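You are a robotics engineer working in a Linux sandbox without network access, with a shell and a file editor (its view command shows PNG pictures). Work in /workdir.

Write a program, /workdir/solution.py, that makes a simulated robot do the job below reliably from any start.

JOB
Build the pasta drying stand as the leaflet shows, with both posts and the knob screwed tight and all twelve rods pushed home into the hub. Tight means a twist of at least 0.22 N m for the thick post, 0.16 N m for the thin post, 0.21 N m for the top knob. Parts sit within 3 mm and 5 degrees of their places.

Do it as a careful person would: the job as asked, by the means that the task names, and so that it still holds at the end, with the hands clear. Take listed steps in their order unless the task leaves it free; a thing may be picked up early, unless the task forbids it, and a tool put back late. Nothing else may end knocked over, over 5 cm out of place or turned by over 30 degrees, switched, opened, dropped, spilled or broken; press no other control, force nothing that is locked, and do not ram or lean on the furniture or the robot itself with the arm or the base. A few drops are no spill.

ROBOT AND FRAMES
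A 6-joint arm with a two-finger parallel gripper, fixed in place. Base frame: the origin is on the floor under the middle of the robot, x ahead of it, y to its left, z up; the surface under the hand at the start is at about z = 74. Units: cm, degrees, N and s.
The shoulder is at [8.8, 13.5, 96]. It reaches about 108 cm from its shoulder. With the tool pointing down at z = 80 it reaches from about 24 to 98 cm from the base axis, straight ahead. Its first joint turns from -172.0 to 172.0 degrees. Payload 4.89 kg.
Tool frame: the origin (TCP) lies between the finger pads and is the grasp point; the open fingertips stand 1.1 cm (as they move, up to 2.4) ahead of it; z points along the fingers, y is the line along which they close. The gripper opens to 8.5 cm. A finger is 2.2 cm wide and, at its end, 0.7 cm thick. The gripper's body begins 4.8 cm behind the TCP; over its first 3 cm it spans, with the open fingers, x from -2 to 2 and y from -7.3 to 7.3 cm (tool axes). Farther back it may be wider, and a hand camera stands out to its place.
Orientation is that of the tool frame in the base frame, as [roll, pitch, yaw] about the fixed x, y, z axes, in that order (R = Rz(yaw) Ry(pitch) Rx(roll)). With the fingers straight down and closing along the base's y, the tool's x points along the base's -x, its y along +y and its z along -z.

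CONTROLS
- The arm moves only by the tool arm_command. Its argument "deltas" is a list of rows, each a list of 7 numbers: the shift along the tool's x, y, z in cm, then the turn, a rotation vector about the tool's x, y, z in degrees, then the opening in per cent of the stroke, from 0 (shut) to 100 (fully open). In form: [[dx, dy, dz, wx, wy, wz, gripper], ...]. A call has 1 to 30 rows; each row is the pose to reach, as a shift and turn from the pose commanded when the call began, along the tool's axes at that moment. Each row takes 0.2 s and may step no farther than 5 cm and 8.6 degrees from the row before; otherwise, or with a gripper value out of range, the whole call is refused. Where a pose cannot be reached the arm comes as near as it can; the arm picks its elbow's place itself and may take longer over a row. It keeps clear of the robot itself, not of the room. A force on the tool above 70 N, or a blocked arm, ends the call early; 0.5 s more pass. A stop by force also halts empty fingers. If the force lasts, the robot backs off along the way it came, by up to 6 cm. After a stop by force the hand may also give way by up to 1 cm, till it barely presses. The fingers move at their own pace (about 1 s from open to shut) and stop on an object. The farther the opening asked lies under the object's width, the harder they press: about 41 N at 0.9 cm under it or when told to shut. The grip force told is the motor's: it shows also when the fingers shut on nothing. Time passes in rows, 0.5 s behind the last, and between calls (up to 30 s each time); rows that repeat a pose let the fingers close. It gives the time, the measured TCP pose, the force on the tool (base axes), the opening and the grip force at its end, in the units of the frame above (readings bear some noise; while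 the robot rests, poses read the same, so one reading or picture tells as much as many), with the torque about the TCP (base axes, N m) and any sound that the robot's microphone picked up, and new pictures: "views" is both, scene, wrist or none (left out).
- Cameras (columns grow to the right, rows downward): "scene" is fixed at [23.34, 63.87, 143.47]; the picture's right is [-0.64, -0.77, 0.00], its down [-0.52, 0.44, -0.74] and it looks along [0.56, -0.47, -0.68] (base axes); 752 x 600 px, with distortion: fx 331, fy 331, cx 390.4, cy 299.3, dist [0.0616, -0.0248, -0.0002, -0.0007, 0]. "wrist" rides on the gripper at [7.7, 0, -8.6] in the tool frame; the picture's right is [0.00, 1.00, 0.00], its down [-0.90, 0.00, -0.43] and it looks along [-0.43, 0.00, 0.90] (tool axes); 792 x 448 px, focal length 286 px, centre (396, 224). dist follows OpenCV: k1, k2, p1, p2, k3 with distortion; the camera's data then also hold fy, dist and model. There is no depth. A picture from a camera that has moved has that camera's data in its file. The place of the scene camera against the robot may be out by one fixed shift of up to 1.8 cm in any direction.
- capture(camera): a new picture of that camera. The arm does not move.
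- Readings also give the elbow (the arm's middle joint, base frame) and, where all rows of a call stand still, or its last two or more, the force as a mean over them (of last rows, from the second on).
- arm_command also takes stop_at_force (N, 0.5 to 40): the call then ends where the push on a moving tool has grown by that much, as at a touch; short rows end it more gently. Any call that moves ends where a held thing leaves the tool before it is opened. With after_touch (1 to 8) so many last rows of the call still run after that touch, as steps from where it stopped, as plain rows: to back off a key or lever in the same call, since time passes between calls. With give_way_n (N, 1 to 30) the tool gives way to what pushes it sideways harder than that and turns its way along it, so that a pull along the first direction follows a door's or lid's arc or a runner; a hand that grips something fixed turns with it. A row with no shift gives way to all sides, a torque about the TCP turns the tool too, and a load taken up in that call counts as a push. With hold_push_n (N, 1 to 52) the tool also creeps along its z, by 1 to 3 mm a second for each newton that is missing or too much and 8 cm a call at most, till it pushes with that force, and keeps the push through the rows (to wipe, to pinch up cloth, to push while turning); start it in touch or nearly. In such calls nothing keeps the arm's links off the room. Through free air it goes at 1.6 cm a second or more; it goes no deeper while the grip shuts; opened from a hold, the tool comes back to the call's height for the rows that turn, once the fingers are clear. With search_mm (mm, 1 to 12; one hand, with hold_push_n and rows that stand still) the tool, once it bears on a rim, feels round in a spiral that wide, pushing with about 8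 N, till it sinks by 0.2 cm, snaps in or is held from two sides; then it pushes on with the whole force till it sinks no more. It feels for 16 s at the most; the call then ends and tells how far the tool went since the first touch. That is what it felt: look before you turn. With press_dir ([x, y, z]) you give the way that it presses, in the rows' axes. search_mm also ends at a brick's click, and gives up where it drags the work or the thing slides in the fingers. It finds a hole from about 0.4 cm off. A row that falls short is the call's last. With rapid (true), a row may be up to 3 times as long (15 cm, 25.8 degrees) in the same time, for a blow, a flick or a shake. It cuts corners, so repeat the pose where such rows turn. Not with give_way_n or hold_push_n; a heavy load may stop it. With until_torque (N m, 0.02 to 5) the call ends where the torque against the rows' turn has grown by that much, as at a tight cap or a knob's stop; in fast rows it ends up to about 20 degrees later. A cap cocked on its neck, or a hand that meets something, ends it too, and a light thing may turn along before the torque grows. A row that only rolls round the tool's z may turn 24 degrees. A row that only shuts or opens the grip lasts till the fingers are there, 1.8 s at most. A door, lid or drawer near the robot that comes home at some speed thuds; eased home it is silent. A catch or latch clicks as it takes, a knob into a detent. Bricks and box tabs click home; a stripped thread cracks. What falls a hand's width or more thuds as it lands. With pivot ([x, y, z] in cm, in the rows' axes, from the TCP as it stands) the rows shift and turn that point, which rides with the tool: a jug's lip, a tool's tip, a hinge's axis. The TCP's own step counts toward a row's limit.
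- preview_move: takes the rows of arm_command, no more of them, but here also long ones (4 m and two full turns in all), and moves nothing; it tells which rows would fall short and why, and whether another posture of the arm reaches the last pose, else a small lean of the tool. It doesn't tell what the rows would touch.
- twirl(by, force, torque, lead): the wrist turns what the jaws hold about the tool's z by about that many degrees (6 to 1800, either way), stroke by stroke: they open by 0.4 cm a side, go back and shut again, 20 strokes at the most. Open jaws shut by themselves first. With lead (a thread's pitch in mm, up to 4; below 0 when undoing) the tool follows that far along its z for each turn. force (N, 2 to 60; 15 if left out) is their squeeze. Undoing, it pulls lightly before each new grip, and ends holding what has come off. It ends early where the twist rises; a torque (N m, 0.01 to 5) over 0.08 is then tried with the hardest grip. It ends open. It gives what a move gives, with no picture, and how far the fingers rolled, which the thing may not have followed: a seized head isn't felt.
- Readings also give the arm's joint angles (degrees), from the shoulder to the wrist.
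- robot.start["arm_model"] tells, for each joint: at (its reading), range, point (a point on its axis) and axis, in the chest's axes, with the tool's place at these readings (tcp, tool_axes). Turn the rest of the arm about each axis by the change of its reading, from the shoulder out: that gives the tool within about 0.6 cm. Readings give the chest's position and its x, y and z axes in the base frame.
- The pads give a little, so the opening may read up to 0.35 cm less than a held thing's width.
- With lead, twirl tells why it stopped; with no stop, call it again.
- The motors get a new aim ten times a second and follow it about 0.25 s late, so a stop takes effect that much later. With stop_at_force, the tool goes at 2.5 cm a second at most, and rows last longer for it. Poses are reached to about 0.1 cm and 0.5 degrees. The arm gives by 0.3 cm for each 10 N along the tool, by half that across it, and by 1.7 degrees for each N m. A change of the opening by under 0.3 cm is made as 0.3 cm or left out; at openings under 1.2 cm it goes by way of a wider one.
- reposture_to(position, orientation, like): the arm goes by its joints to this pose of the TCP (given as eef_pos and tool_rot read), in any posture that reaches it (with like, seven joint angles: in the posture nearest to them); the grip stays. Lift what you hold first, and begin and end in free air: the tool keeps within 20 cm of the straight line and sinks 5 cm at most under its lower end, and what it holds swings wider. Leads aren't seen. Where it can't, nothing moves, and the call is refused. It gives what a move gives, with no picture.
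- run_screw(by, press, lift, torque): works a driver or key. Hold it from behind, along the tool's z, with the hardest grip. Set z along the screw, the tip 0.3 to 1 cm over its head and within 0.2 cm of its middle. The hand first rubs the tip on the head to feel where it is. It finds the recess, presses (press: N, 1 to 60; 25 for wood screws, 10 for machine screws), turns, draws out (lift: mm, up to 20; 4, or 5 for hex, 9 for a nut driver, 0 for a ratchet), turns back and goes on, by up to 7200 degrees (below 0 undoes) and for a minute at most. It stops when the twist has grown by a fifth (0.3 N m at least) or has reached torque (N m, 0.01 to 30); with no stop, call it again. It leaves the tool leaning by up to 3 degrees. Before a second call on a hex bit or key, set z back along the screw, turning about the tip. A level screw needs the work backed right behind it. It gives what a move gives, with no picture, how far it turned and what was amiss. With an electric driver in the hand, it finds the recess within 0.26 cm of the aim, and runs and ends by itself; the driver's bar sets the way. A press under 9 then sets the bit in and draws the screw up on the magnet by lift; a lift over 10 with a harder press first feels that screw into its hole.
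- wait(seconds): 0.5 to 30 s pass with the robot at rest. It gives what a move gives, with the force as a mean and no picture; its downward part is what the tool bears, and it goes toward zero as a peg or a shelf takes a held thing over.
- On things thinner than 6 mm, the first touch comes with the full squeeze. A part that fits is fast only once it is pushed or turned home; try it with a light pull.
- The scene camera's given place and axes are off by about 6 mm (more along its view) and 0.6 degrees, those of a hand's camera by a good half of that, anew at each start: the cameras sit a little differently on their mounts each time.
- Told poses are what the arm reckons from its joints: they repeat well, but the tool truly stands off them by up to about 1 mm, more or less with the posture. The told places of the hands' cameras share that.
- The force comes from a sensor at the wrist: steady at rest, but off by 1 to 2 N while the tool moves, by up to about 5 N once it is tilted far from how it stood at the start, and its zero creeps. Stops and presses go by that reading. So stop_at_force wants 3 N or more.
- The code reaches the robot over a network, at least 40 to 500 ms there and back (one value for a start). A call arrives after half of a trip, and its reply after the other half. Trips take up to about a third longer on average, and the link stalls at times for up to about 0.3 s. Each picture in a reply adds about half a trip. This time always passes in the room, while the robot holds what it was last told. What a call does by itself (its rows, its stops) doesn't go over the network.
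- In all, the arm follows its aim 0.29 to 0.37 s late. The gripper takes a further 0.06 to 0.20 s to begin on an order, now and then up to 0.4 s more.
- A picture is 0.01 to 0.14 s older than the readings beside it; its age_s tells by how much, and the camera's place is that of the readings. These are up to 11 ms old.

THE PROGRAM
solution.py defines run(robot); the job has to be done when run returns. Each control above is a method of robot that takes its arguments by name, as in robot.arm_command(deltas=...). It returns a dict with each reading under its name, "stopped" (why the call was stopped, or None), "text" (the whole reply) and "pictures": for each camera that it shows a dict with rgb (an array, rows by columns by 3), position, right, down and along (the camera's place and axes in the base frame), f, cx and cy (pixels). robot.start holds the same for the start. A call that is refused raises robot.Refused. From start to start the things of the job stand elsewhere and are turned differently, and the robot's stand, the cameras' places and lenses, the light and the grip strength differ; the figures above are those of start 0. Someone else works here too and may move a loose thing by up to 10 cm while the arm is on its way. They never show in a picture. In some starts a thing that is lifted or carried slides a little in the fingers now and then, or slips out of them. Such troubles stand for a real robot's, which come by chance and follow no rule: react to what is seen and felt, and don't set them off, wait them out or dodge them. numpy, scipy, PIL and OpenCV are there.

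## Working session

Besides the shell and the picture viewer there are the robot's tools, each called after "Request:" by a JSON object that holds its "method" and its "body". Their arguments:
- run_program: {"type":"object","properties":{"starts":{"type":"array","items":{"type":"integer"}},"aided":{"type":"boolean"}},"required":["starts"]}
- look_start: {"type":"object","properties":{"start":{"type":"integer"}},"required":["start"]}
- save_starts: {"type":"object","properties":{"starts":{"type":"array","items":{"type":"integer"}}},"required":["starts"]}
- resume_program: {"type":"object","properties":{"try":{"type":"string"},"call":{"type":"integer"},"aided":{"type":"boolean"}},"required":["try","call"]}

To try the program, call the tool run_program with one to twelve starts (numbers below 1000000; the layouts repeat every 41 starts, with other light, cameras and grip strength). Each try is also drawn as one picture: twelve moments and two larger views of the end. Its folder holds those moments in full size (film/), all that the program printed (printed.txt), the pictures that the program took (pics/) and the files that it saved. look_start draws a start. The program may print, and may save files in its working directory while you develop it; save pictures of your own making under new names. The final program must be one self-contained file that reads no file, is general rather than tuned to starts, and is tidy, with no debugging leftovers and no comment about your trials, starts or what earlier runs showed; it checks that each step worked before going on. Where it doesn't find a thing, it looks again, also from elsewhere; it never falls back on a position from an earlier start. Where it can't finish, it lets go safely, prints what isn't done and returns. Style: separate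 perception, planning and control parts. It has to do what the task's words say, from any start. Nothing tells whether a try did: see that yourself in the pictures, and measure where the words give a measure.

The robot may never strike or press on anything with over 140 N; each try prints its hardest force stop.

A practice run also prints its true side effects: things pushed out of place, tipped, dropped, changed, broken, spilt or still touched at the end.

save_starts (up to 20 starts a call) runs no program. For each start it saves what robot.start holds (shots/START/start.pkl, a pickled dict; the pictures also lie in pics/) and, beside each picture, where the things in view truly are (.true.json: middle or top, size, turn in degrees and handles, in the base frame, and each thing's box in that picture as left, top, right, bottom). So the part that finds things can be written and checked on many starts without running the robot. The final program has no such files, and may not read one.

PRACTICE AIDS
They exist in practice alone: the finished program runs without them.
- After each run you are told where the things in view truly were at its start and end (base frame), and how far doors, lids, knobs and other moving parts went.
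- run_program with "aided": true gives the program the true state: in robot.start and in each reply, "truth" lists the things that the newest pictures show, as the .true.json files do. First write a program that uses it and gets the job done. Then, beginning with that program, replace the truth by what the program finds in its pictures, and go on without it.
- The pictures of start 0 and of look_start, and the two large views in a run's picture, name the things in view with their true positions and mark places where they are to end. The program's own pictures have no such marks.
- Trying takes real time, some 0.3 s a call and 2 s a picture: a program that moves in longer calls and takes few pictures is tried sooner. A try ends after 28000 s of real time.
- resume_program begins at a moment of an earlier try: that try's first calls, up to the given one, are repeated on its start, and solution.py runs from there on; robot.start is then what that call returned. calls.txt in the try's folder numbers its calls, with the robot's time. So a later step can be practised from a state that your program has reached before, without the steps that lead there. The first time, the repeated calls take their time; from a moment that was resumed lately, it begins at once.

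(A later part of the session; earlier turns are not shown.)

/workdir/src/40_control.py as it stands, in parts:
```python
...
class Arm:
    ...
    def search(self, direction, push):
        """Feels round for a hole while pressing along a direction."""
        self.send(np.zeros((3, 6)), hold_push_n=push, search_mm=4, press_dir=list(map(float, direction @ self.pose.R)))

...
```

```bash
cd /workdir; sed -n '/^>> put_on flour/,/^>> put_on thin/p' runs/021_start0/log.txt | grep -v '^ look' | cut -c1-170
```

```text
>> put_on flour dish
>> pick flour dish flour dish 
 c15 t85 go/travel 10 [85.25,-28.84,85.81] q7 13 F [0.2,1.5,-0.1] Tz -0.02 w 2.17 0.0  
  fit resight flour dish [91.92,-22.,75.22] d [-0.,0.09,0.01] ang 0.0 sup 0.95
 c16 t87 pick/travel 2 [85.63,-28.31,84.05] q7 13 F [-0.2,1.1,-0.3] Tz -0.02 w 2.17 0.2  
 c17 t92 pick/feel 17 [86.6,-27.26,77.17] q7 14 F [-0.1,1.3,-1.] Tz -0.02 w 2.17 0.0  
  fit pick flour dish [91.88,-22.,75.23] d [-0.04,0.,0.01] ang 0.0 sup 0.99
 c18 t94 pick/grip 2 [86.59,-27.28,77.18] q7 14 F [-0.4,1.1,-0.4] Tz -0.02 w 0.56 39.5  
  fit in_hand flour dish [91.65,-21.89,75.38] d [-0.27,0.12,0.16] ang 1.5 sup 0.99
 c19 t96 pick/travel 3 [86.6,-27.25,79.63] q7 14 F [-0.1,1.4,-1.7] Tz -0.05 w 0.56 39.0  
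 c20 t100 go/travel 17 [47.49,-22.77,82.77] q7 9 F [0.2,0.8,-1.5] Tz -0.02 w 0.56 39.1  
>> check_load 
  fit in_hand flour dish [53.78,-18.97,80.8] d [0.02,-0.03,0.02] ang 0.2 sup 0.96
  load [0.2,6.61,4.52] [-0.,0.19,-0.98] slid 0.00
  fit check_stand marble foot [53.72,-18.98,75.1] d [-0.06,0.,0.] ang 0.0 sup 0.87
 c21 t102 put_on/travel 2 [47.54,-22.8,82.32] q7 9 F [0.2,0.7,-1.3] Tz -0.01 w 0.56 38.9  
 c22 t104 put_on/feel 6 [47.48,-22.85,81.19] q7 9 F [-0.1,1.2,-1.7] Tz -0.01 w 0.56 39.4  
 c23 t107 put_on/feel 10 [47.48,-22.87,79.39] q7 9 F [0.1,1.2,0.8] Tz 0.0 w 0.56 39.2 stopped in row 9: the force on the tool changed by as much as was asked; the command
 c24 t109 release/grip 2 [47.48,-22.87,79.39] q7 9 F [0.3,0.7,0.1] Tz 0.0 w 2.2 0.1  
 c25 t111 release/travel 6 [45.99,-23.66,88.25] q7 7 F [0.6,1.,-0.3] Tz -0.02 w 2.2 0.0  
>> put_on thick post
>> pick thick post thick post 
 c26 t115 go/travel 18 [68.06,-29.52,83.02] q7 -60 F [-2.1,-3.5,1.7] Tz -0.09 w 5.39 0.0  
  fit resight thick post [61.58,-35.76,75.79] d [0.09,0.15,-0.] ang 0.3 sup 0.73
 c27 t117 pick/travel 2 [67.23,-30.35,81.65] q7 -61 F [-2.,-4.5,2.5] Tz -0.17 w 5.39 0.1  
 c28 t122 pick/feel 18 [63.58,-33.74,76.64] q7 -66 F [-1.4,-4.1,1.1] Tz -0.18 w 5.39 0.0  
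  fit pick thick post [61.54,-35.79,75.78] d [-0.03,-0.03,-0.02] ang 0.2 sup 0.91
 c29 t124 pick/grip 2 [63.58,-33.73,76.66] q7 -66 F [-1.5,-4.,1.9] Tz -0.22 w 3.6 40.8  
  fit in_hand thick post [61.51,-35.79,75.73] d [-0.07,-0.03,-0.06] ang 0.2 sup 0.77
  fit pick thick post [61.51,-35.78,75.76] d [-0.04,0.01,-0.01] ang 0.3 sup 0.77
 c30 t126 pick/travel 3 [63.56,-33.75,79.14] q7 -66 F [-2.2,-3.9,0.8] Tz -0.13 w 3.6 41.3  
 c31 t131 go/travel 21 [52.92,-19.16,86.92] q7 -66 F [0.7,0.3,-3.9] Tz -0.03 w 3.6 40.6  
>> check_load 
  fit in_hand thick post [54.04,-18.89,84.] d [0.2,0.08,0.] ang 2.3 sup 0.61
  fit in_hand thick post [53.96,-18.9,84.02] d [1.,0.29,0.78] ang 21.0 sup 0.61
  load [4.58,-0.01,5.9] [-0.73,0.,-0.68] slid 0.40
  fit check_stand marble foot [53.65,-18.94,75.11] d [-0.12,0.05,0.01] ang 0.0 sup 0.86
 c32 t133 put_on/travel 2 [52.59,-19.29,86.52] q7 -68 F [0.5,0.8,-4.] Tz -0.08 w 3.6 41.2  
 c33 t135 put_on/feel 6 [52.59,-19.27,85.34] q7 -68 F [1.,0.1,-3.9] Tz 0.0 w 3.6 40.6  
 c34 t138 put_on/feel 12 [52.68,-19.22,84.56] q7 -68 F [0.1,0.2,-6.4] Tz -0.03 w 3.6 40.5 stopped in row 7: the force on the tool changed by as much as was asked; the com
 c35 t139 release/grip 2 [52.63,-19.27,84.66] q7 -68 F [1.5,0.2,-2.8] Tz -0.02 w 5.42 0.1  
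 c36 t141 release/travel 4 [49.06,-20.15,88.02] q7 -76 F [1.4,0.4,-3.2] Tz -0.03 w 5.42 0.1  
>> screw thick post
 c37 t146 go/travel 20 [53.75,-19.07,89.32] q7 -160 F [-0.1,0.6,1.2] Tz 0.02 w 5.04 0.1  
 c38 t148 screw/feel 8 [53.8,-18.94,85.79] q7 -160 F [-0.3,0.6,0.2] Tz 0.02 w 5.04 0.1  
 c39 t150 screw/grip 2 [53.8,-18.94,85.8] q7 -160 F [-0.2,1.,0.5] Tz 0.01 w 3.6 18.8  
 c40 t154 screw/spin 15 [53.69,-18.98,85.63] q7 160 F [-3.1,2.8,0.9] Tz 0.05 w 3.6 18.4  
 c41 t156 screw/grip 2 [53.8,-18.96,85.66] q7 160 F [-0.2,0.3,-0.2] Tz 0.0 w 4.58 0.1  
 c42 t160 screw/roll_to 16 [53.79,-18.95,85.69] q7 -160 F [0.4,0.4,0.5] Tz 0.0 w 4.58 0.0  
 c43 t162 screw/grip 2 [53.7,-19.03,85.72] q7 -160 F [-2.,-1.7,0.9] Tz 0.02 w 3.6 17.7  
 c44 t166 screw/spin 15 [53.74,-18.97,85.6] q7 160 F [-3.7,1.5,0.8] Tz 0.04 w 3.6 18.8  
 c45 t168 screw/grip 2 [53.84,-19.05,85.6] q7 160 F [-0.4,-0.2,0.4] Tz 0.01 w 4.58 0.0  
 c46 t172 screw/roll_to 16 [53.75,-18.97,85.61] q7 -160 F [-0.2,0.6,0.2] Tz 0.0 w 4.58 0.0  
 c47 t174 screw/grip 2 [53.7,-19.01,85.62] q7 -160 F [-2.5,-2.,-0.2] Tz 0.02 w 3.57 18.2  
 c48 t179 screw/spin 15 [53.69,-18.97,85.49] q7 160 F [-0.5,-0.1,0.5] Tz 0.0 w 3.57 17.7  
 c49 t180 screw/grip 2 [53.69,-18.97,85.49] q7 160 F [-0.2,0.4,0.4] Tz 0.01 w 4.55 0.1  
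 c50 t185 screw/roll_to 16 [53.84,-18.93,85.44] q7 -160 F [0.3,0.3,0.5] Tz 0.01 w 4.55 0.1  
 c51 t186 screw/grip 2 [53.72,-19.03,85.5] q7 -160 F [-2.2,-1.8,0.5] Tz 0.01 w 3.57 18.7  
 c52 t191 screw/spin 15 [53.75,-18.98,85.35] q7 160 F [-1.3,0.6,0.2] Tz 0.04 w 3.57 18.4  
 c53 t193 screw/grip 2 [53.75,-18.98,85.36] q7 160 F [0.1,0.4,0.] Tz 0.0 w 4.55 0.0  
 c54 t197 screw/roll_to 16 [53.86,-18.97,85.36] q7 -160 F [0.1,0.1,-0.4] Tz 0.01 w 4.55 0.0  
 c55 t199 screw/grip 2 [53.73,-19.05,85.36] q7 -160 F [-2.2,-2.,0.6] Tz 0.02 w 3.6 18.0  
 c56 t202 screw/spin 15 [53.73,-19.05,85.29] q7 21 F [1.9,-4.2,0.6] Tz -0.03 w 3.57 18.3 stopped in row 11: the torque grew by the amount asked; the commanded pose is now
 c57 t204 screw/grip 2 [53.73,-19.05,85.29] q7 21 F [-0.2,-0.1,0.8] Tz 0.0 w 4.55 0.1  
 c58 t206 screw/roll_to 6 [53.72,-18.84,85.3] q7 -60 F [0.,0.2,0.4] Tz 0.01 w 4.55 0.0  
>> tighten thick post
 c59 t208 tighten/grip 2 [53.74,-18.89,85.33] q7 -60 F [2.5,-1.9,0.] Tz 0.03 w 3.6 18.3  
 c60 t210 tighten/wrench 4 [53.75,-18.92,85.33] q7 -52 F [2.3,-2.6,0.6] Tz 0.19 w 3.6 18.7  
 c61 t211 tighten/wrench 2 [53.72,-18.93,85.33] q7 -48 F [1.5,-2.1,0.2] Tz 0.23 w 3.6 18.1  
 c62 t212 tighten/wrench 2 [53.75,-18.93,85.33] q7 -44 F [3.2,-2.9,0.] Tz 0.11 w 3.57 17.5  
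 c63 t213 tighten/wrench 2 [53.72,-18.94,85.34] q7 -40 F [0.8,-4.6,0.2] Tz 0.23 w 3.57 17.1  
 c64 t215 tighten/grip 2 [53.71,-18.94,85.34] q7 -40 F [-0.1,-4.2,0.4] Tz 0.19 w 3.57 23.8  
 c65 t216 tighten/wrench 4 [53.72,-18.95,85.34] q7 -32 F [1.1,-3.6,0.8] Tz 0.4 w 3.57 23.6  
 c66 t218 tighten/wrench 2 [53.75,-18.96,85.34] q7 -28 F [2.8,-3.,0.6] Tz 0.29 w 3.6 24.7  
 c67 t219 tighten/wrench 2 [53.73,-18.96,85.34] q7 -24 F [1.9,-2.4,0.6] Tz 0.27 w 3.6 23.9  
 c68 t220 tighten/wrench 2 [53.66,-18.94,85.33] q7 -20 F [0.2,-4.8,0.3] Tz 0.21 w 3.57 23.8  
 c69 t221 tighten/grip 2 [53.66,-18.95,85.33] q7 -20 F [-0.4,-3.2,0.2] Tz 0.12 w 3.57 39.9  
 c70 t223 tighten/wrench 4 [53.69,-18.96,85.33] q7 -13 F [-0.8,-4.,0.5] Tz 0.58 w 3.57 40.1  
 c71 t224 tighten/wrench 2 [53.64,-18.94,85.33] q7 -9 F [0.1,-4.6,0.6] Tz 0.67 w 3.57 40.2  
 c72 t226 tighten/wrench 2 [53.71,-18.98,85.33] q7 -5 F [0.2,-4.9,0.8] Tz 0.52 w 3.6 40.2  
 c73 t227 tighten/wrench 2 [53.67,-18.96,85.33] q7 -1 F [-0.2,-4.8,0.6] Tz 0.43 w 3.6 39.8  
 c74 t229 screw/grip 2 [53.66,-18.97,85.33] q7 -1 F [-0.4,0.6,0.5] Tz 0.01 w 5.04 0.1  
 c75 t230 screw/travel 3 [53.72,-18.84,89.31] q7 0 F [0.2,-0.3,0.3] Tz 0.0 w 5.04 0.0  
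>> put_on thin post
```

View /workdir/runs/021_start3/film.png

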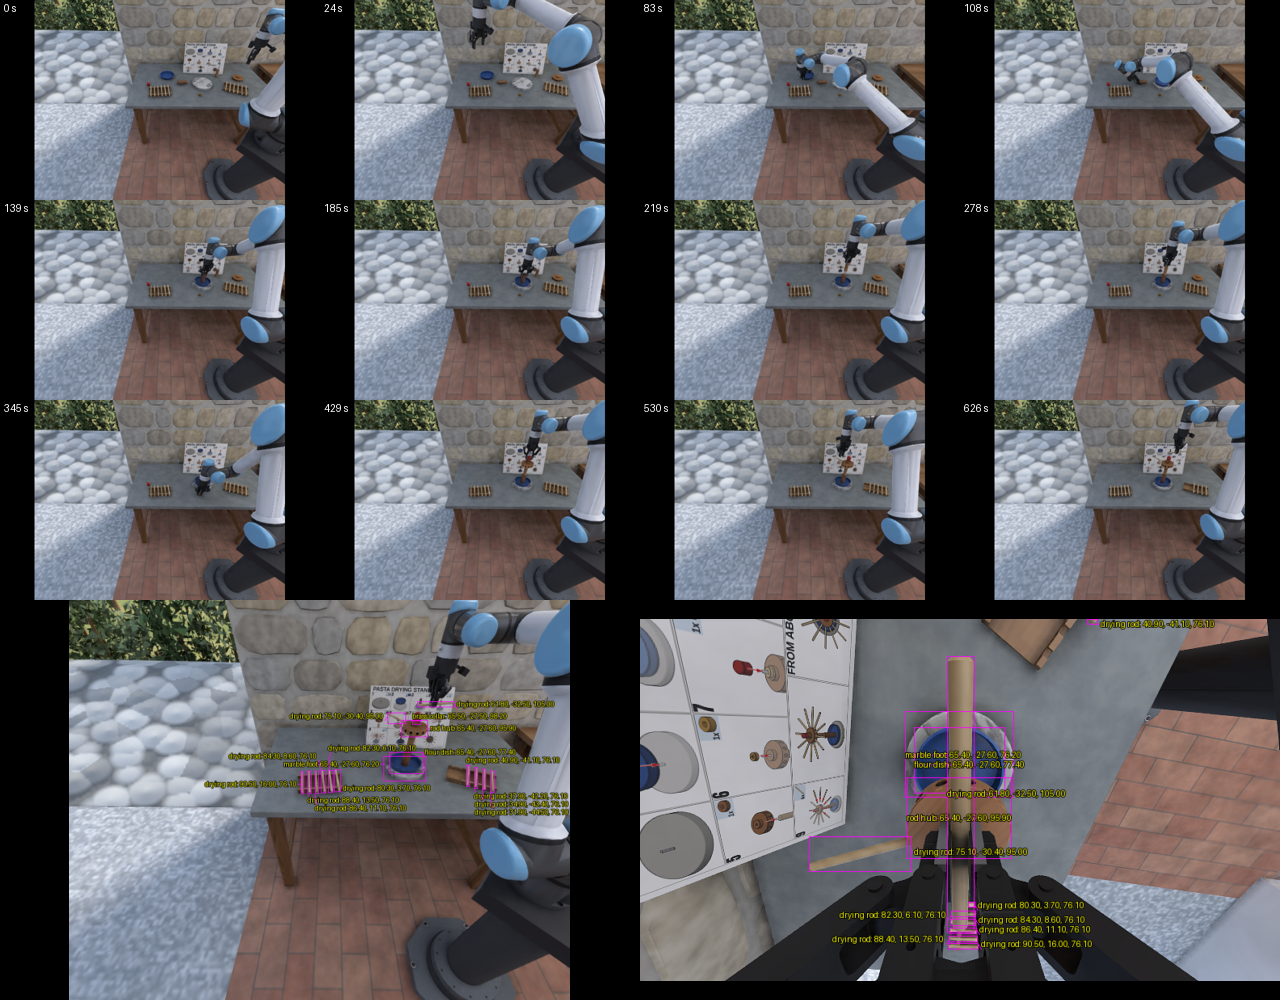

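```bash
cd /workdir; cat > dev/tq.py <<'E'
import sys,re
for f in sys.argv[1:]:
    out=''
    for l in open(f+'/log.txt'):
        if l.startswith('>> screw'): out+='\n  '+l[9:].strip()+':'
        m=re.search(r'(\w+)/(\w+) \d+ \[.*?,.*?,(.*?)\] q7 (\S+) F \[(.*?)\] Tz (\S+) w (\S+) (\S+)\s*(.*)',l)
        if m and m[2]=='spin': out+=' s%s'%m[4]+('!' if m[9].startswith('stop') else '')
        if m and m[1]=='tighten': out+=(' |%sN'%m[8] if m[2]=='grip' else ' '+m[6])
        if 'sound' in l or 'crack' in l: out+=' <'+l[-80:].strip()+'>'
    print(f,out)
E
python3 dev/tq.py runs/021_start0 runs/021_start3; grep -A12 '>> put_on' runs/021_start3/log.txt | grep -c . ; for s in 0 3; do grep 'in_hand\|load \[\|check_stand\|>> put\|put_on/feel\|search' runs/021_start$s/log.txt | head -48 | tail -$((38-s*9)) | cut -c1-110; done; sed -n '/^>> measure/,$p' runs/021_start3/log.txt | head -62 | cut -c1-130
```

```text
runs/021_start0 
  thick post: s160 s160 s160 s160 s21! |18.3N 0.19 0.23 0.11 0.23 |23.8N 0.4 0.29 0.27 0.21 |39.9N 0.58 0.67 0.52 0.43
  thin post: s160 s160 s160 s160 s-5! |17.9N 0.19 0.19 0.24 0.16 |23.5N 0.19 0.25 0.26 0.22
  top knob: s160 s160 s160 s160 s160 s160 s86! |18.4N 0.08 0.12 0.12 0.09 |23.5N 0.08 0.07 0.05 0.04 s-148! |17.7N 0.03 0.09 0.11 0.11 |24.0N 0.19 0.18 0.16 0.19 |39.8N 0.29 0.31 0.36 0.41
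runs/021_start3 
  thick post: s160 s160 s160 s160 s13! |18.5N 0.38 0.34 0.27 0.23 |23.7N 0.5 0.41 0.37 0.29
  thin post: s159 s160 s160 s160 s-10! |18.4N 0.07 0.15 0.19 0.28 |23.2N 0.31 0.39 0.3 0.22
  top knob: s160 s160 s160 s160 s160 s160 s87! |18.9N 0.31 0.31 0.25 0.21 |19.0N 0.29 0.38 0.34 0.29
83
  fit in_hand thick post [53.96,-18.9,84.02] d [1.,0.29,0.78] ang 21.0 sup 0.61
  load [4.58,-0.01,5.9] [-0.73,0.,-0.68] slid 0.40
  fit check_stand marble foot [53.65,-18.94,75.11] d [-0.12,0.05,0.01] ang 0.0 sup 0.86
 c33 t135 put_on/feel 6 [52.59,-19.27,85.34] q7 -68 F [1.,0.1,-3.9] Tz 0.0 w 3.6 40.6  
 c34 t138 put_on/feel 12 [52.68,-19.22,84.56] q7 -68 F [0.1,0.2,-6.4] Tz -0.03 w 3.6 40.5 stopped in row 7: th
>> put_on thin post
  fit in_hand thin post [50.54,-45.9,78.26] d [-0.02,0.02,0.01] ang 0.9 sup 0.85
  fit in_hand thin post [53.8,-19.08,92.88] d [0.03,-0.07,-0.07] ang 0.2 sup 0.87
  load [-0.07,0.11,10.15] [0.,-0.01,-1.] slid 0.00
  fit check_stand marble foot [53.69,-18.98,75.1] d [-0.09,0.,0.] ang 0.0 sup 0.65
 c83 t252 put_on/feel 6 [53.75,-18.99,97.17] q7 8 F [-0.5,0.,-0.1] Tz 0.02 w 2.8 41.0  
 c84 t254 put_on/feel 12 [53.64,-18.92,96.25] q7 8 F [-3.3,2.1,1.4] Tz 0.01 w 2.8 40.6 stopped in row 7: the f
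>> put_on rod hub
  fit in_hand rod hub [38.37,-66.69,75.31] d [-0.09,0.1,0.1] ang 0.3 sup 0.80
  fit in_hand rod hub [53.67,-19.03,102.74] d [0.04,-0.04,-0.04] ang 0.3 sup 0.83
  load [0.1,0.,4.7] [0.,-0.01,-1.] slid 0.00
  fit check_stand marble foot [53.67,-18.94,75.1] d [-0.1,0.04,0.] ang 0.0 sup 0.82
 c128 t368 put_on/feel 6 [53.85,-19.01,104.89] q7 -7 F [-0.7,1.3,0.2] Tz 0.02 w 3.71 39.9 stopped in row 6: th
 c129 t376 put_on/search 3 [53.8,-18.99,98.86] q7 -7 F [0.1,0.7,0.4] Tz 0.02 w 3.71 40.8 stopped in row 3: it 
 c130 t378 put_on/feel 4 [53.8,-18.99,98.86] q7 -7 F [0.4,0.3,0.3] Tz 0.02 w 3.71 40.0 stopped in row 4: the f
>> put_on brass collar
  fit in_hand brass collar [91.15,-0.6,74.12] d [0.26,-0.04,-0.37] ang 2.0 sup 0.94
  fit in_hand brass collar [53.78,-19.23,101.55] d [0.,0.,0.04] ang 1.9 sup 0.94
  load [0.03,0.07,2.43] [0.01,0.01,-1.] slid 0.00
  fit check_stand marble foot [53.71,-18.92,75.1] d [-0.07,0.07,0.] ang 0.0 sup 0.82
 c140 t405 put_on/feel 6 [53.76,-19.04,102.38] q7 8 F [-0.6,2.4,0.5] Tz 0.02 w 2.8 41.1  
 c141 t407 put_on/feel 11 [53.75,-19.04,100.54] q7 8 F [0.1,1.7,-0.4] Tz 0.02 w 2.8 40.2 stopped in row 7: the
>> put_on top knob
  fit in_hand top knob [77.83,-25.5,75.8] d [-0.02,0.05,0.08] ang 4.9 sup 0.99
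  fit in_hand top knob [53.77,-18.99,103.32] d [-0.03,-0.02,0.02] ang 0.8 sup 1.00
  load [0.09,0.01,3.19] [-0.,0.,-1.] slid 0.00
  fit check_stand marble foot [53.66,-18.94,75.1] d [-0.12,0.04,0.] ang 0.0 sup 0.83
 c151 t433 put_on/feel 6 [53.84,-19.,103.02] q7 -6 F [0.3,0.9,0.2] Tz 0.02 w 3.29 41.0  
 c152 t434 put_on/feel 11 [53.81,-18.98,102.69] q7 -6 F [-0.2,0.7,0.5] Tz 0.03 w 3.29 40.9 stopped in row 4: t
  fit in_hand drying rod [41.83,-35.3,76.12] d [0.05,0.02,0.03] ang 0.8 sup 0.89
  fit in_hand drying rod [64.7,-26.68,95.22] d [0.01,0.03,-0.01] ang 0.3 sup 0.86
  load [-6.34,-0.05,1.41] [1.,0.,-0.] slid 0.00
  fit check_stand marble foot [53.46,-18.99,75.1] d [0.01,0.08,0.] ang 0.0 sup 0.17
  fit in_hand top knob [65.51,-27.65,103.1] d [0.02,0.,0.04] ang 1.2 sup 0.90
  load [0.33,0.01,3.19] [-0.18,-0.,-0.98] slid 0.00
  fit check_stand marble foot [65.32,-27.5,75.1] d [-0.06,0.04,0.] ang 0.0 sup 0.80
 c143 t382 put_on/feel 6 [65.19,-27.35,103.11] q7 9 F [-0.9,-0.1,-0.2] Tz 0.03 w 3.24 23.5  
 c144 t384 put_on/feel 11 [65.18,-27.32,102.69] q7 9 F [-1.4,1.3,0.2] Tz 0.04 w 3.24 23.6 stopped in row 5: th
  fit in_hand drying rod [46.78,-38.82,76.12] d [-0.04,-0.02,0.03] ang 0.9 sup 0.85
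  fit in_hand drying rod [78.21,-31.55,95.36] d [-0.1,0.02,-0.02] ang 0.2 sup 0.83
  load [-6.21,-0.02,1.42] [1.,0.,-0.] slid 0.00
  fit check_stand marble foot [65.29,-27.54,75.1] d [-0.01,0.05,-0.] ang 0.0 sup 0.52
  fit in_hand drying rod [78.27,-31.42,95.3] d [-0.1,0.03,-0.01] ang 0.4 sup 0.83
  load [-6.21,-0.02,1.42] [1.,0.,-0.] slid 0.00
>> measure_holes
 c189 t491 go/travel 6 [60.6,-25.34,106.55] q7 -14 F [-2.5,0.6,0.9] Tz 0.07 w 8.48 0.0  
 look 35
 c190 t493 go/travel 7 [60.43,-28.91,106.53] q7 -63 F [-1.5,0.3,-1.1] Tz 0.0 w 8.48 0.1  
 look 36
  fit measure_holes rod hub [65.3,-27.59,95.3] d [-0.08,-0.06,0.] ang 0.0 sup 0.80
  phase 13.72 [65.3,-27.59,74.]
>> insert_rod
>> pick drying rod drying rod 
 c191 t497 go/travel 14 [47.2,-39.89,86.5] q7 12 F [-0.5,0.2,-0.1] Tz 0.02 w 2.2 0.1  
 look 37
  fit resight drying rod [46.82,-38.81,76.09] d [0.05,-0.11,-0.] ang 0.1 sup 0.96
 c192 t499 pick/travel 2 [47.3,-39.96,84.45] q7 12 F [-0.5,1.,0.3] Tz 0.03 w 2.2 0.0  
 c193 t503 pick/feel 16 [47.24,-40.01,77.5] q7 12 F [-1.5,0.3,0.1] Tz 0.01 w 2.2 0.1  
 look 38
  fit pick drying rod [46.85,-38.79,76.09] d [0.03,0.02,0.] ang 0.1 sup 0.95
 c194 t505 pick/grip 2 [47.24,-40.01,77.49] q7 12 F [-1.3,0.4,0.] Tz 0.02 w 0.96 24.6  
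 look 39
  fit in_hand drying rod [46.78,-38.82,76.12] d [-0.04,-0.02,0.03] ang 0.9 sup 0.85
  fit pick drying rod [46.77,-38.82,76.09] d [-0.08,-0.03,0.] ang 0.0 sup 0.85
 c195 t506 pick/travel 3 [47.24,-39.98,80.09] q7 12 F [0.,0.2,0.4] Tz 0.01 w 0.96 23.6  
 c196 t514 go/travel 30 [77.09,-31.2,96.75] q7 163 F [-0.5,1.1,-0.2] Tz 0.0 w 0.96 24.0  
 look 40
>> check_load 
  fit in_hand drying rod [78.21,-31.55,95.36] d [-0.1,0.02,-0.02] ang 0.2 sup 0.83
  load [-6.21,-0.02,1.42] [1.,0.,-0.] slid 0.00
  fit check_stand marble foot [65.29,-27.54,75.1] d [-0.01,0.05,-0.] ang 0.0 sup 0.52
 c197 t515 insert_rod/travel 2 [76.48,-30.78,96.72] q7 162 F [0.3,1.1,0.4] Tz 0.03 w 0.96 23.6  
 c198 t517 insert_rod/feel 27 [75.85,-30.68,96.7] q7 162 F [-0.8,0.8,0.1] Tz 0.01 w 0.96 23.5 stopped in row 9: the force on the t
 c199 t519 insert_rod/travel 3 [77.15,-31.09,96.68] q7 163 F [-1.3,1.1,-0.1] Tz 0.02 w 0.96 23.7  
!! insert_rod the rod did not go into its hole
>> recover
>> insert_rod
 c200 t520 go/travel 2 [77.15,-31.1,96.68] q7 163 F [-0.5,0.5,-0.2] Tz 0.01 w 0.96 24.1  
 look 41
>> check_load 
  fit in_hand drying rod [78.27,-31.42,95.3] d [-0.1,0.03,-0.01] ang 0.4 sup 0.83
  load [-6.21,-0.02,1.42] [1.,0.,-0.] slid 0.00
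  fit check_stand marble foot [65.29,-27.51,75.1] d [-0.01,0.09,-0.] ang 0.0 sup 0.54
 c201 t521 insert_rod/travel 2 [76.44,-30.86,96.68] q7 162 F [0.,0.3,0.1] Tz 0.0 w 0.96 23.8  
 c202 t526 insert_rod/feel 27 [73.94,-30.05,96.73] q7 162 F [1.2,0.3,0.3] Tz 0.05 w 0.96 23.8 stopped in row 22: the force on the 
 c203 t528 release/grip 2 [73.94,-30.05,96.73] q7 162 F [0.3,0.8,0.7] Tz 0.03 w 2.24 0.0  
 c204 t530 release/travel 3 [73.91,-30.07,100.78] q7 162 F [-0.3,0.3,0.2] Tz 0.0 w 2.24 0.1  
>> insert_rod
>> pick drying rod drying rod 
 c205 t537 go/travel 28 [44.15,-41.06,86.59] q7 8 F [0.3,0.2,0.4] Tz 0.01 w 2.24 0.0  
 look 42
  fit resight drying rod [43.82,-39.9,76.09] d [0.04,-0.03,-0.] ang 0.2 sup 0.97
 c206 t538 pick/travel 2 [44.23,-40.96,84.5] q7 9 F [0.5,0.8,0.5] Tz 0.04 w 2.24 0.0  
 c207 t542 pick/feel 17 [44.23,-41.08,77.5] q7 8 F [-0.6,0.3,0.6] Tz 0.02 w 2.24 0.1  
 look 43
  fit pick drying rod [43.84,-39.93,76.09] d [0.02,-0.03,0.] ang 0.0 sup 0.93
 c208 t544 pick/grip 2 [44.24,-41.09,77.49] q7 8 F [-0.5,0.2,0.1] Tz 0.03 w 0.96 23.9  
 look 44
  fit in_hand drying rod [43.82,-39.96,76.13] d [-0.,-0.06,0.05] ang 0.7 sup 0.84
  fit pick drying rod [43.81,-39.95,76.09] d [-0.03,-0.02,-0.] ang 0.2 sup 0.83
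 c209 t546 pick/travel 3 [44.21,-41.06,79.98] q7 8 F [-0.2,0.2,0.1] Tz 0.0 w 0.96 23.8  
 c210 t553 go/travel 30 [74.32,-41.64,98.76] q7 -167 F [0.6,0.6,1.5] Tz 0.01 w 0.96 23.9  
 c211 t554 go/travel 3 [74.15,-36.32,96.74] q7 -167 F [0.1,0.1,0.6] Tz 0.02 w 0.96 24.0  
 look 45
>> check_load 
  fit in_hand drying rod [74.63,-37.41,95.41] d [-0.1,0.03,-0.02] ang 0.7 sup 0.88
```

```bash
cd /workdir; ls; wc -l src/*.py; cat build.sh; cat src/00_head.py src/10_parts.py
```

```text
__pycache__
build.sh
dev
pics
runs
shots
solution.py
src
start0
  137 src/00_head.py
  128 src/10_parts.py
  389 src/20_perception.py
  261 src/30_planning.py
   98 src/40_control.py
  453 src/50_job.py
 1466 total
#!/bin/bash
cd /workdir; cat src/[0-9]*.py > solution.py
if [ "$1" != final ]; then cat dev/hook.py >> solution.py; echo "_STOP='$1'" >> solution.py; fi
python3 -m py_compile solution.py
"""Builds the pasta drying stand with one arm and its wrist camera.

Sections: geometry, parts, perception, planning, control, job.
Units are cm, degrees, N and N m; places are in the robot's base frame.
"""
from dataclasses import dataclass, replace
from itertools import product

import cv2
import numpy as np
from scipy.ndimage import gaussian_filter1d, map_coordinates
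from scipy.spatial.transform import Rotation

# =============================================================================
# Geometry
# =============================================================================

X, Y, Z = np.eye(3)
norm = np.linalg.norm


def unit(v):
    return v / np.maximum(norm(v, axis=-1, keepdims=True), 1e-9)


def dot(a, b):
    return np.sum(a * b, axis=-1)


def flat(v):
    """The horizontal part of a vector."""
    return v * [1, 1, 0]


def heading(degrees):
    """Horizontal unit vectors at the given azimuths."""
    a = np.radians(degrees)
    return np.stack([np.cos(a), np.sin(a), np.zeros_like(a)], axis=-1)


def azimuth(v):
    return np.degrees(np.arctan2(v[..., 1], v[..., 0]))


def wrap(degrees):
    return (degrees + 180) % 360 - 180


def angle(a, b):
    return np.degrees(np.arccos(np.clip(dot(unit(a), unit(b)), -1, 1)))


def turn(vector):
    """Rotation matrix of a rotation vector in degrees."""
    return Rotation.from_rotvec(np.asarray(vector, float), degrees=True).as_matrix()


def turn_vector(matrix):
    return Rotation.from_matrix(matrix).as_rotvec(degrees=True)


def swing(a, b):
    """The smallest rotation that takes direction a to direction b."""
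    return turn(unit(np.cross(a, b)) * angle(a, b))


def across(axis):
    """Two unit vectors at right angles to an axis and to each other."""
    u = unit(np.cross(axis, np.where(abs(axis[..., 2:]) < 0.9, Z, X)))
    return u, np.cross(axis, u)


@dataclass(frozen=True, eq=False)
class Pose:
    p: np.ndarray
    R: np.ndarray

    def __matmul__(self, other):
        return Pose(self.world(other.p), self.R @ other.R)

    def world(self, points):
        return points @ self.R.T + self.p

    def local(self, points):
        return (points - self.p) @ self.R

    def inverse(self):
        return Pose(-self.p @ self.R, self.R.T)

    def shifted(self, by):
        return Pose(self.p + by, self.R)


def pointing_down(yaw, lean=0.0):
    """Tool orientation whose -x heads along yaw, the fingers leaning that way by lean."""
    return turn(Z * yaw) @ turn(-Y * lean) @ np.diag([-1.0, 1.0, -1.0])


@dataclass(frozen=True, eq=False)
class Solid:
    """A box, or a cylinder about its own z, given by its middle and half sizes."""
    pose: Pose
    half: np.ndarray
    round: bool = False

    def distance(self, points):
        q = abs(self.pose.local(points))
        if self.round:
            q = np.stack([np.hypot(q[..., 0], q[..., 1]), q[..., 2]], axis=-1) - self.half[1:]
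        else:
            q = q - self.half
        return norm(np.maximum(q, 0), axis=-1) + np.minimum(q.max(axis=-1), 0)

    def hides(self, eye, points):
        """Whether the line of sight from the eye to each point passes through the solid."""
        start = self.pose.local(eye)
        way = self.pose.local(points) - start + 1e-9
        half = self.half - 0.04
        ends = np.stack([(-half - start) / way, (half - start) / way])
        enter, leave = ends.min(axis=0).max(axis=-1), ends.max(axis=0).min(axis=-1)
        if self.round:
            a, b = dot(way[..., :2], way[..., :2]), way[..., :2] @ start[:2]
            root = np.sqrt(np.maximum(b * b - a * (start[:2] @ start[:2] - half[0] ** 2), 0))
            enter, leave = np.maximum(enter, (-b - root) / a), np.minimum(leave, (root - b) / a)
        return np.maximum(enter, 0) < np.minimum(leave, 1)


def box(frame, x, y, z):
    """A box spanning the given ranges in a frame."""
    spans = np.array([x, y, z], float)
    return Solid(Pose(frame.world(spans.mean(axis=1)), frame.R), abs(np.diff(spans)[:, 0]) / 2)


def upright(place, yaw=0.0):
    return Pose(np.asarray(place, float), turn(Z * yaw))


# =============================================================================
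# Parts
# =============================================================================

TABLE = 74.0
TABLE_SIZE = (72.0, 130.0)
STUD_RADIUS = 0.4
PITCH = 0.125


@dataclass(frozen=True, eq=False)
class Part:
    """A turned part. Heights count from its bottom face along its axis."""
    name: str
    colour: str
    lumps: tuple          # convex profiles of (height, radius), the main body first
    seat: float = 0.0     # where the next part rests on it
    stud: float = 0.0     # where its stud ends
    hole: tuple = ()      # (height, radius) of a bore seen from above
    twist: float = 0.0    # the torque at which it counts as tight

    @property
    def length(self):
        return self.lumps[0][-1][0]

    @property
    def radius(self):
        return max(r for _, r in self.lumps[0])


FOOT = Part("marble foot", "white", (((0, 9.5), (2.0, 9.5), (2.2, 9.3)),), seat=2.2, stud=4.4)
DISH = Part("flour dish", "blue", (((0, 6.95), (2.4, 7.47)),), seat=0.4, hole=(0.4, 0.46))
THICK = Part("thick post", "wood", (((0, 1.8), (9.0, 1.8)),), seat=9.0, stud=10.8, twist=0.22)
THIN = Part("thin post", "wood", (((0, 1.4), (8.5, 1.4)),), seat=8.5, stud=14.7, twist=0.16)
HUB = Part("rod hub", "wood", (((0, 4.93), (2.4, 4.93)), ((2.4, 2.0), (3.6, 2.0))),
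           seat=3.6, hole=(3.6, 0.45))
COLLAR = Part("brass collar", "brass", (((0, 1.4), (1.0, 1.4)),), seat=1.0)
KNOB = Part("top knob", "red",
            (((0, 1.57), (2.4, 1.63), (2.75, 1.53), (3.05, 1.22), (3.3, 0.7), (3.4, 0.1)),), twist=0.21)
ROD = Part("drying rod", "beige", (((0, 0.5), (15.0, 0.5)),))
STACK = (FOOT, DISH, THICK, THIN, HUB, COLLAR, KNOB)

RODS = 12
REST_HEIGHT = 2.1        # a rod's axis over the table while it lies in its rest
HOLE_HEIGHT = 1.2        # the hub's side holes over its bottom face
HOLE_BOTTOM = 2.6        # their inner ends from the hub's axis
LEAFLET_WIDTH, LEAFLET_SLANT, LEAFLET_LEAN, LEAFLET_DEPTH = 42.0, 30.6, 30.0, 19.3


def level(part):
    """The height of a part's bottom face in the finished stand."""
    return TABLE + sum(p.seat for p in STACK[:STACK.index(part)])


@dataclass(frozen=True, eq=False)
class Thing:
    """A part at a place: the middle of its bottom face and the direction of its axis."""
    part: Part
    base: np.ndarray
    axis: np.ndarray

    @staticmethod
    def about(part, centre, axis):
        return Thing(part, centre - axis * part.length / 2, axis)

    @property
    def centre(self):
        return self.at(self.part.length / 2)

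    @property
    def frame(self):
        return Pose(self.base, np.column_stack([*across(self.axis), self.axis]))

    @property
    def lying(self):
        return abs(self.axis[2]) < 0.6

    def at(self, height):
        return self.base + self.axis * height

    def moved(self, pose):
        return Thing(self.part, pose.world(self.base), pose.R @ self.axis)

    def reversed(self):
        return Thing.about(self.part, self.centre, -self.axis)

    def apart(self, other):
        """The greater of the distances between the two things' ends."""
        return max(norm(self.at(h) - other.at(h)) for h in (0, self.part.length))

    def shell(self):
        """Points spread over the surface."""
        circle = heading(np.arange(0, 360, 15 if self.part.radius > 3 else 60))
        return np.vstack([s.pose.world(circle * s.half[0] + Z * h) for s in self.solids()
                          for h in np.linspace(-s.half[2], s.half[2], int(s.half[2]) + 2)])

    def solids(self):
        spans = [(lump[0][0], lump[-1][0], max(r for _, r in lump)) for lump in self.part.lumps]
        if self.part.stud:
            spans.append((self.part.length, self.part.stud, STUD_RADIUS))
        R = self.frame.R
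        return [Solid(Pose(self.at((low + high) / 2), R), np.array([r, r, (high - low) / 2]), True)
                for low, high, r in spans]


def fingertip(opening):
    """How far the fingertips stand ahead of the TCP."""
    return 2.4 - 1.3 * (opening / 8.5) ** 2.5


def finger_boxes(opening):
    """Spans (x, y, z) in the tool frame of the pads, the fingers' backs and their links."""
    y, tip = opening / 2, fingertip(opening)
    side = [((-1.12, 1.12), (y, y + 0.75), (tip - 3.9, tip)),
            ((-1.12, 1.12), (y + 0.6, y + 1.5), (tip - 5.0, tip - 1.9)),
            ((-1.6, 1.6), (y + 0.1, min(y + 4.7, 7.3)), (tip - 8.5, tip - 4.6))]
    return side + [(x, (-far, -near), z) for x, (near, far), z in side]


def leaflet_solids(frame):
    """The sheet and its back leg; the frame lies on the sheet's lower edge, x pointing back."""
    width = (-LEAFLET_WIDTH / 2, LEAFLET_WIDTH / 2)
    sheet = frame @ Pose(np.zeros(3), turn(Y * LEAFLET_LEAN))
    ridge = frame.local(sheet.world(Z * LEAFLET_SLANT))
    return [box(sheet, (0, 3), width, (0, LEAFLET_SLANT - 0.5)),
            box(frame, (ridge[0] - 0.5, LEAFLET_DEPTH), width, (0, ridge[2]))]
```

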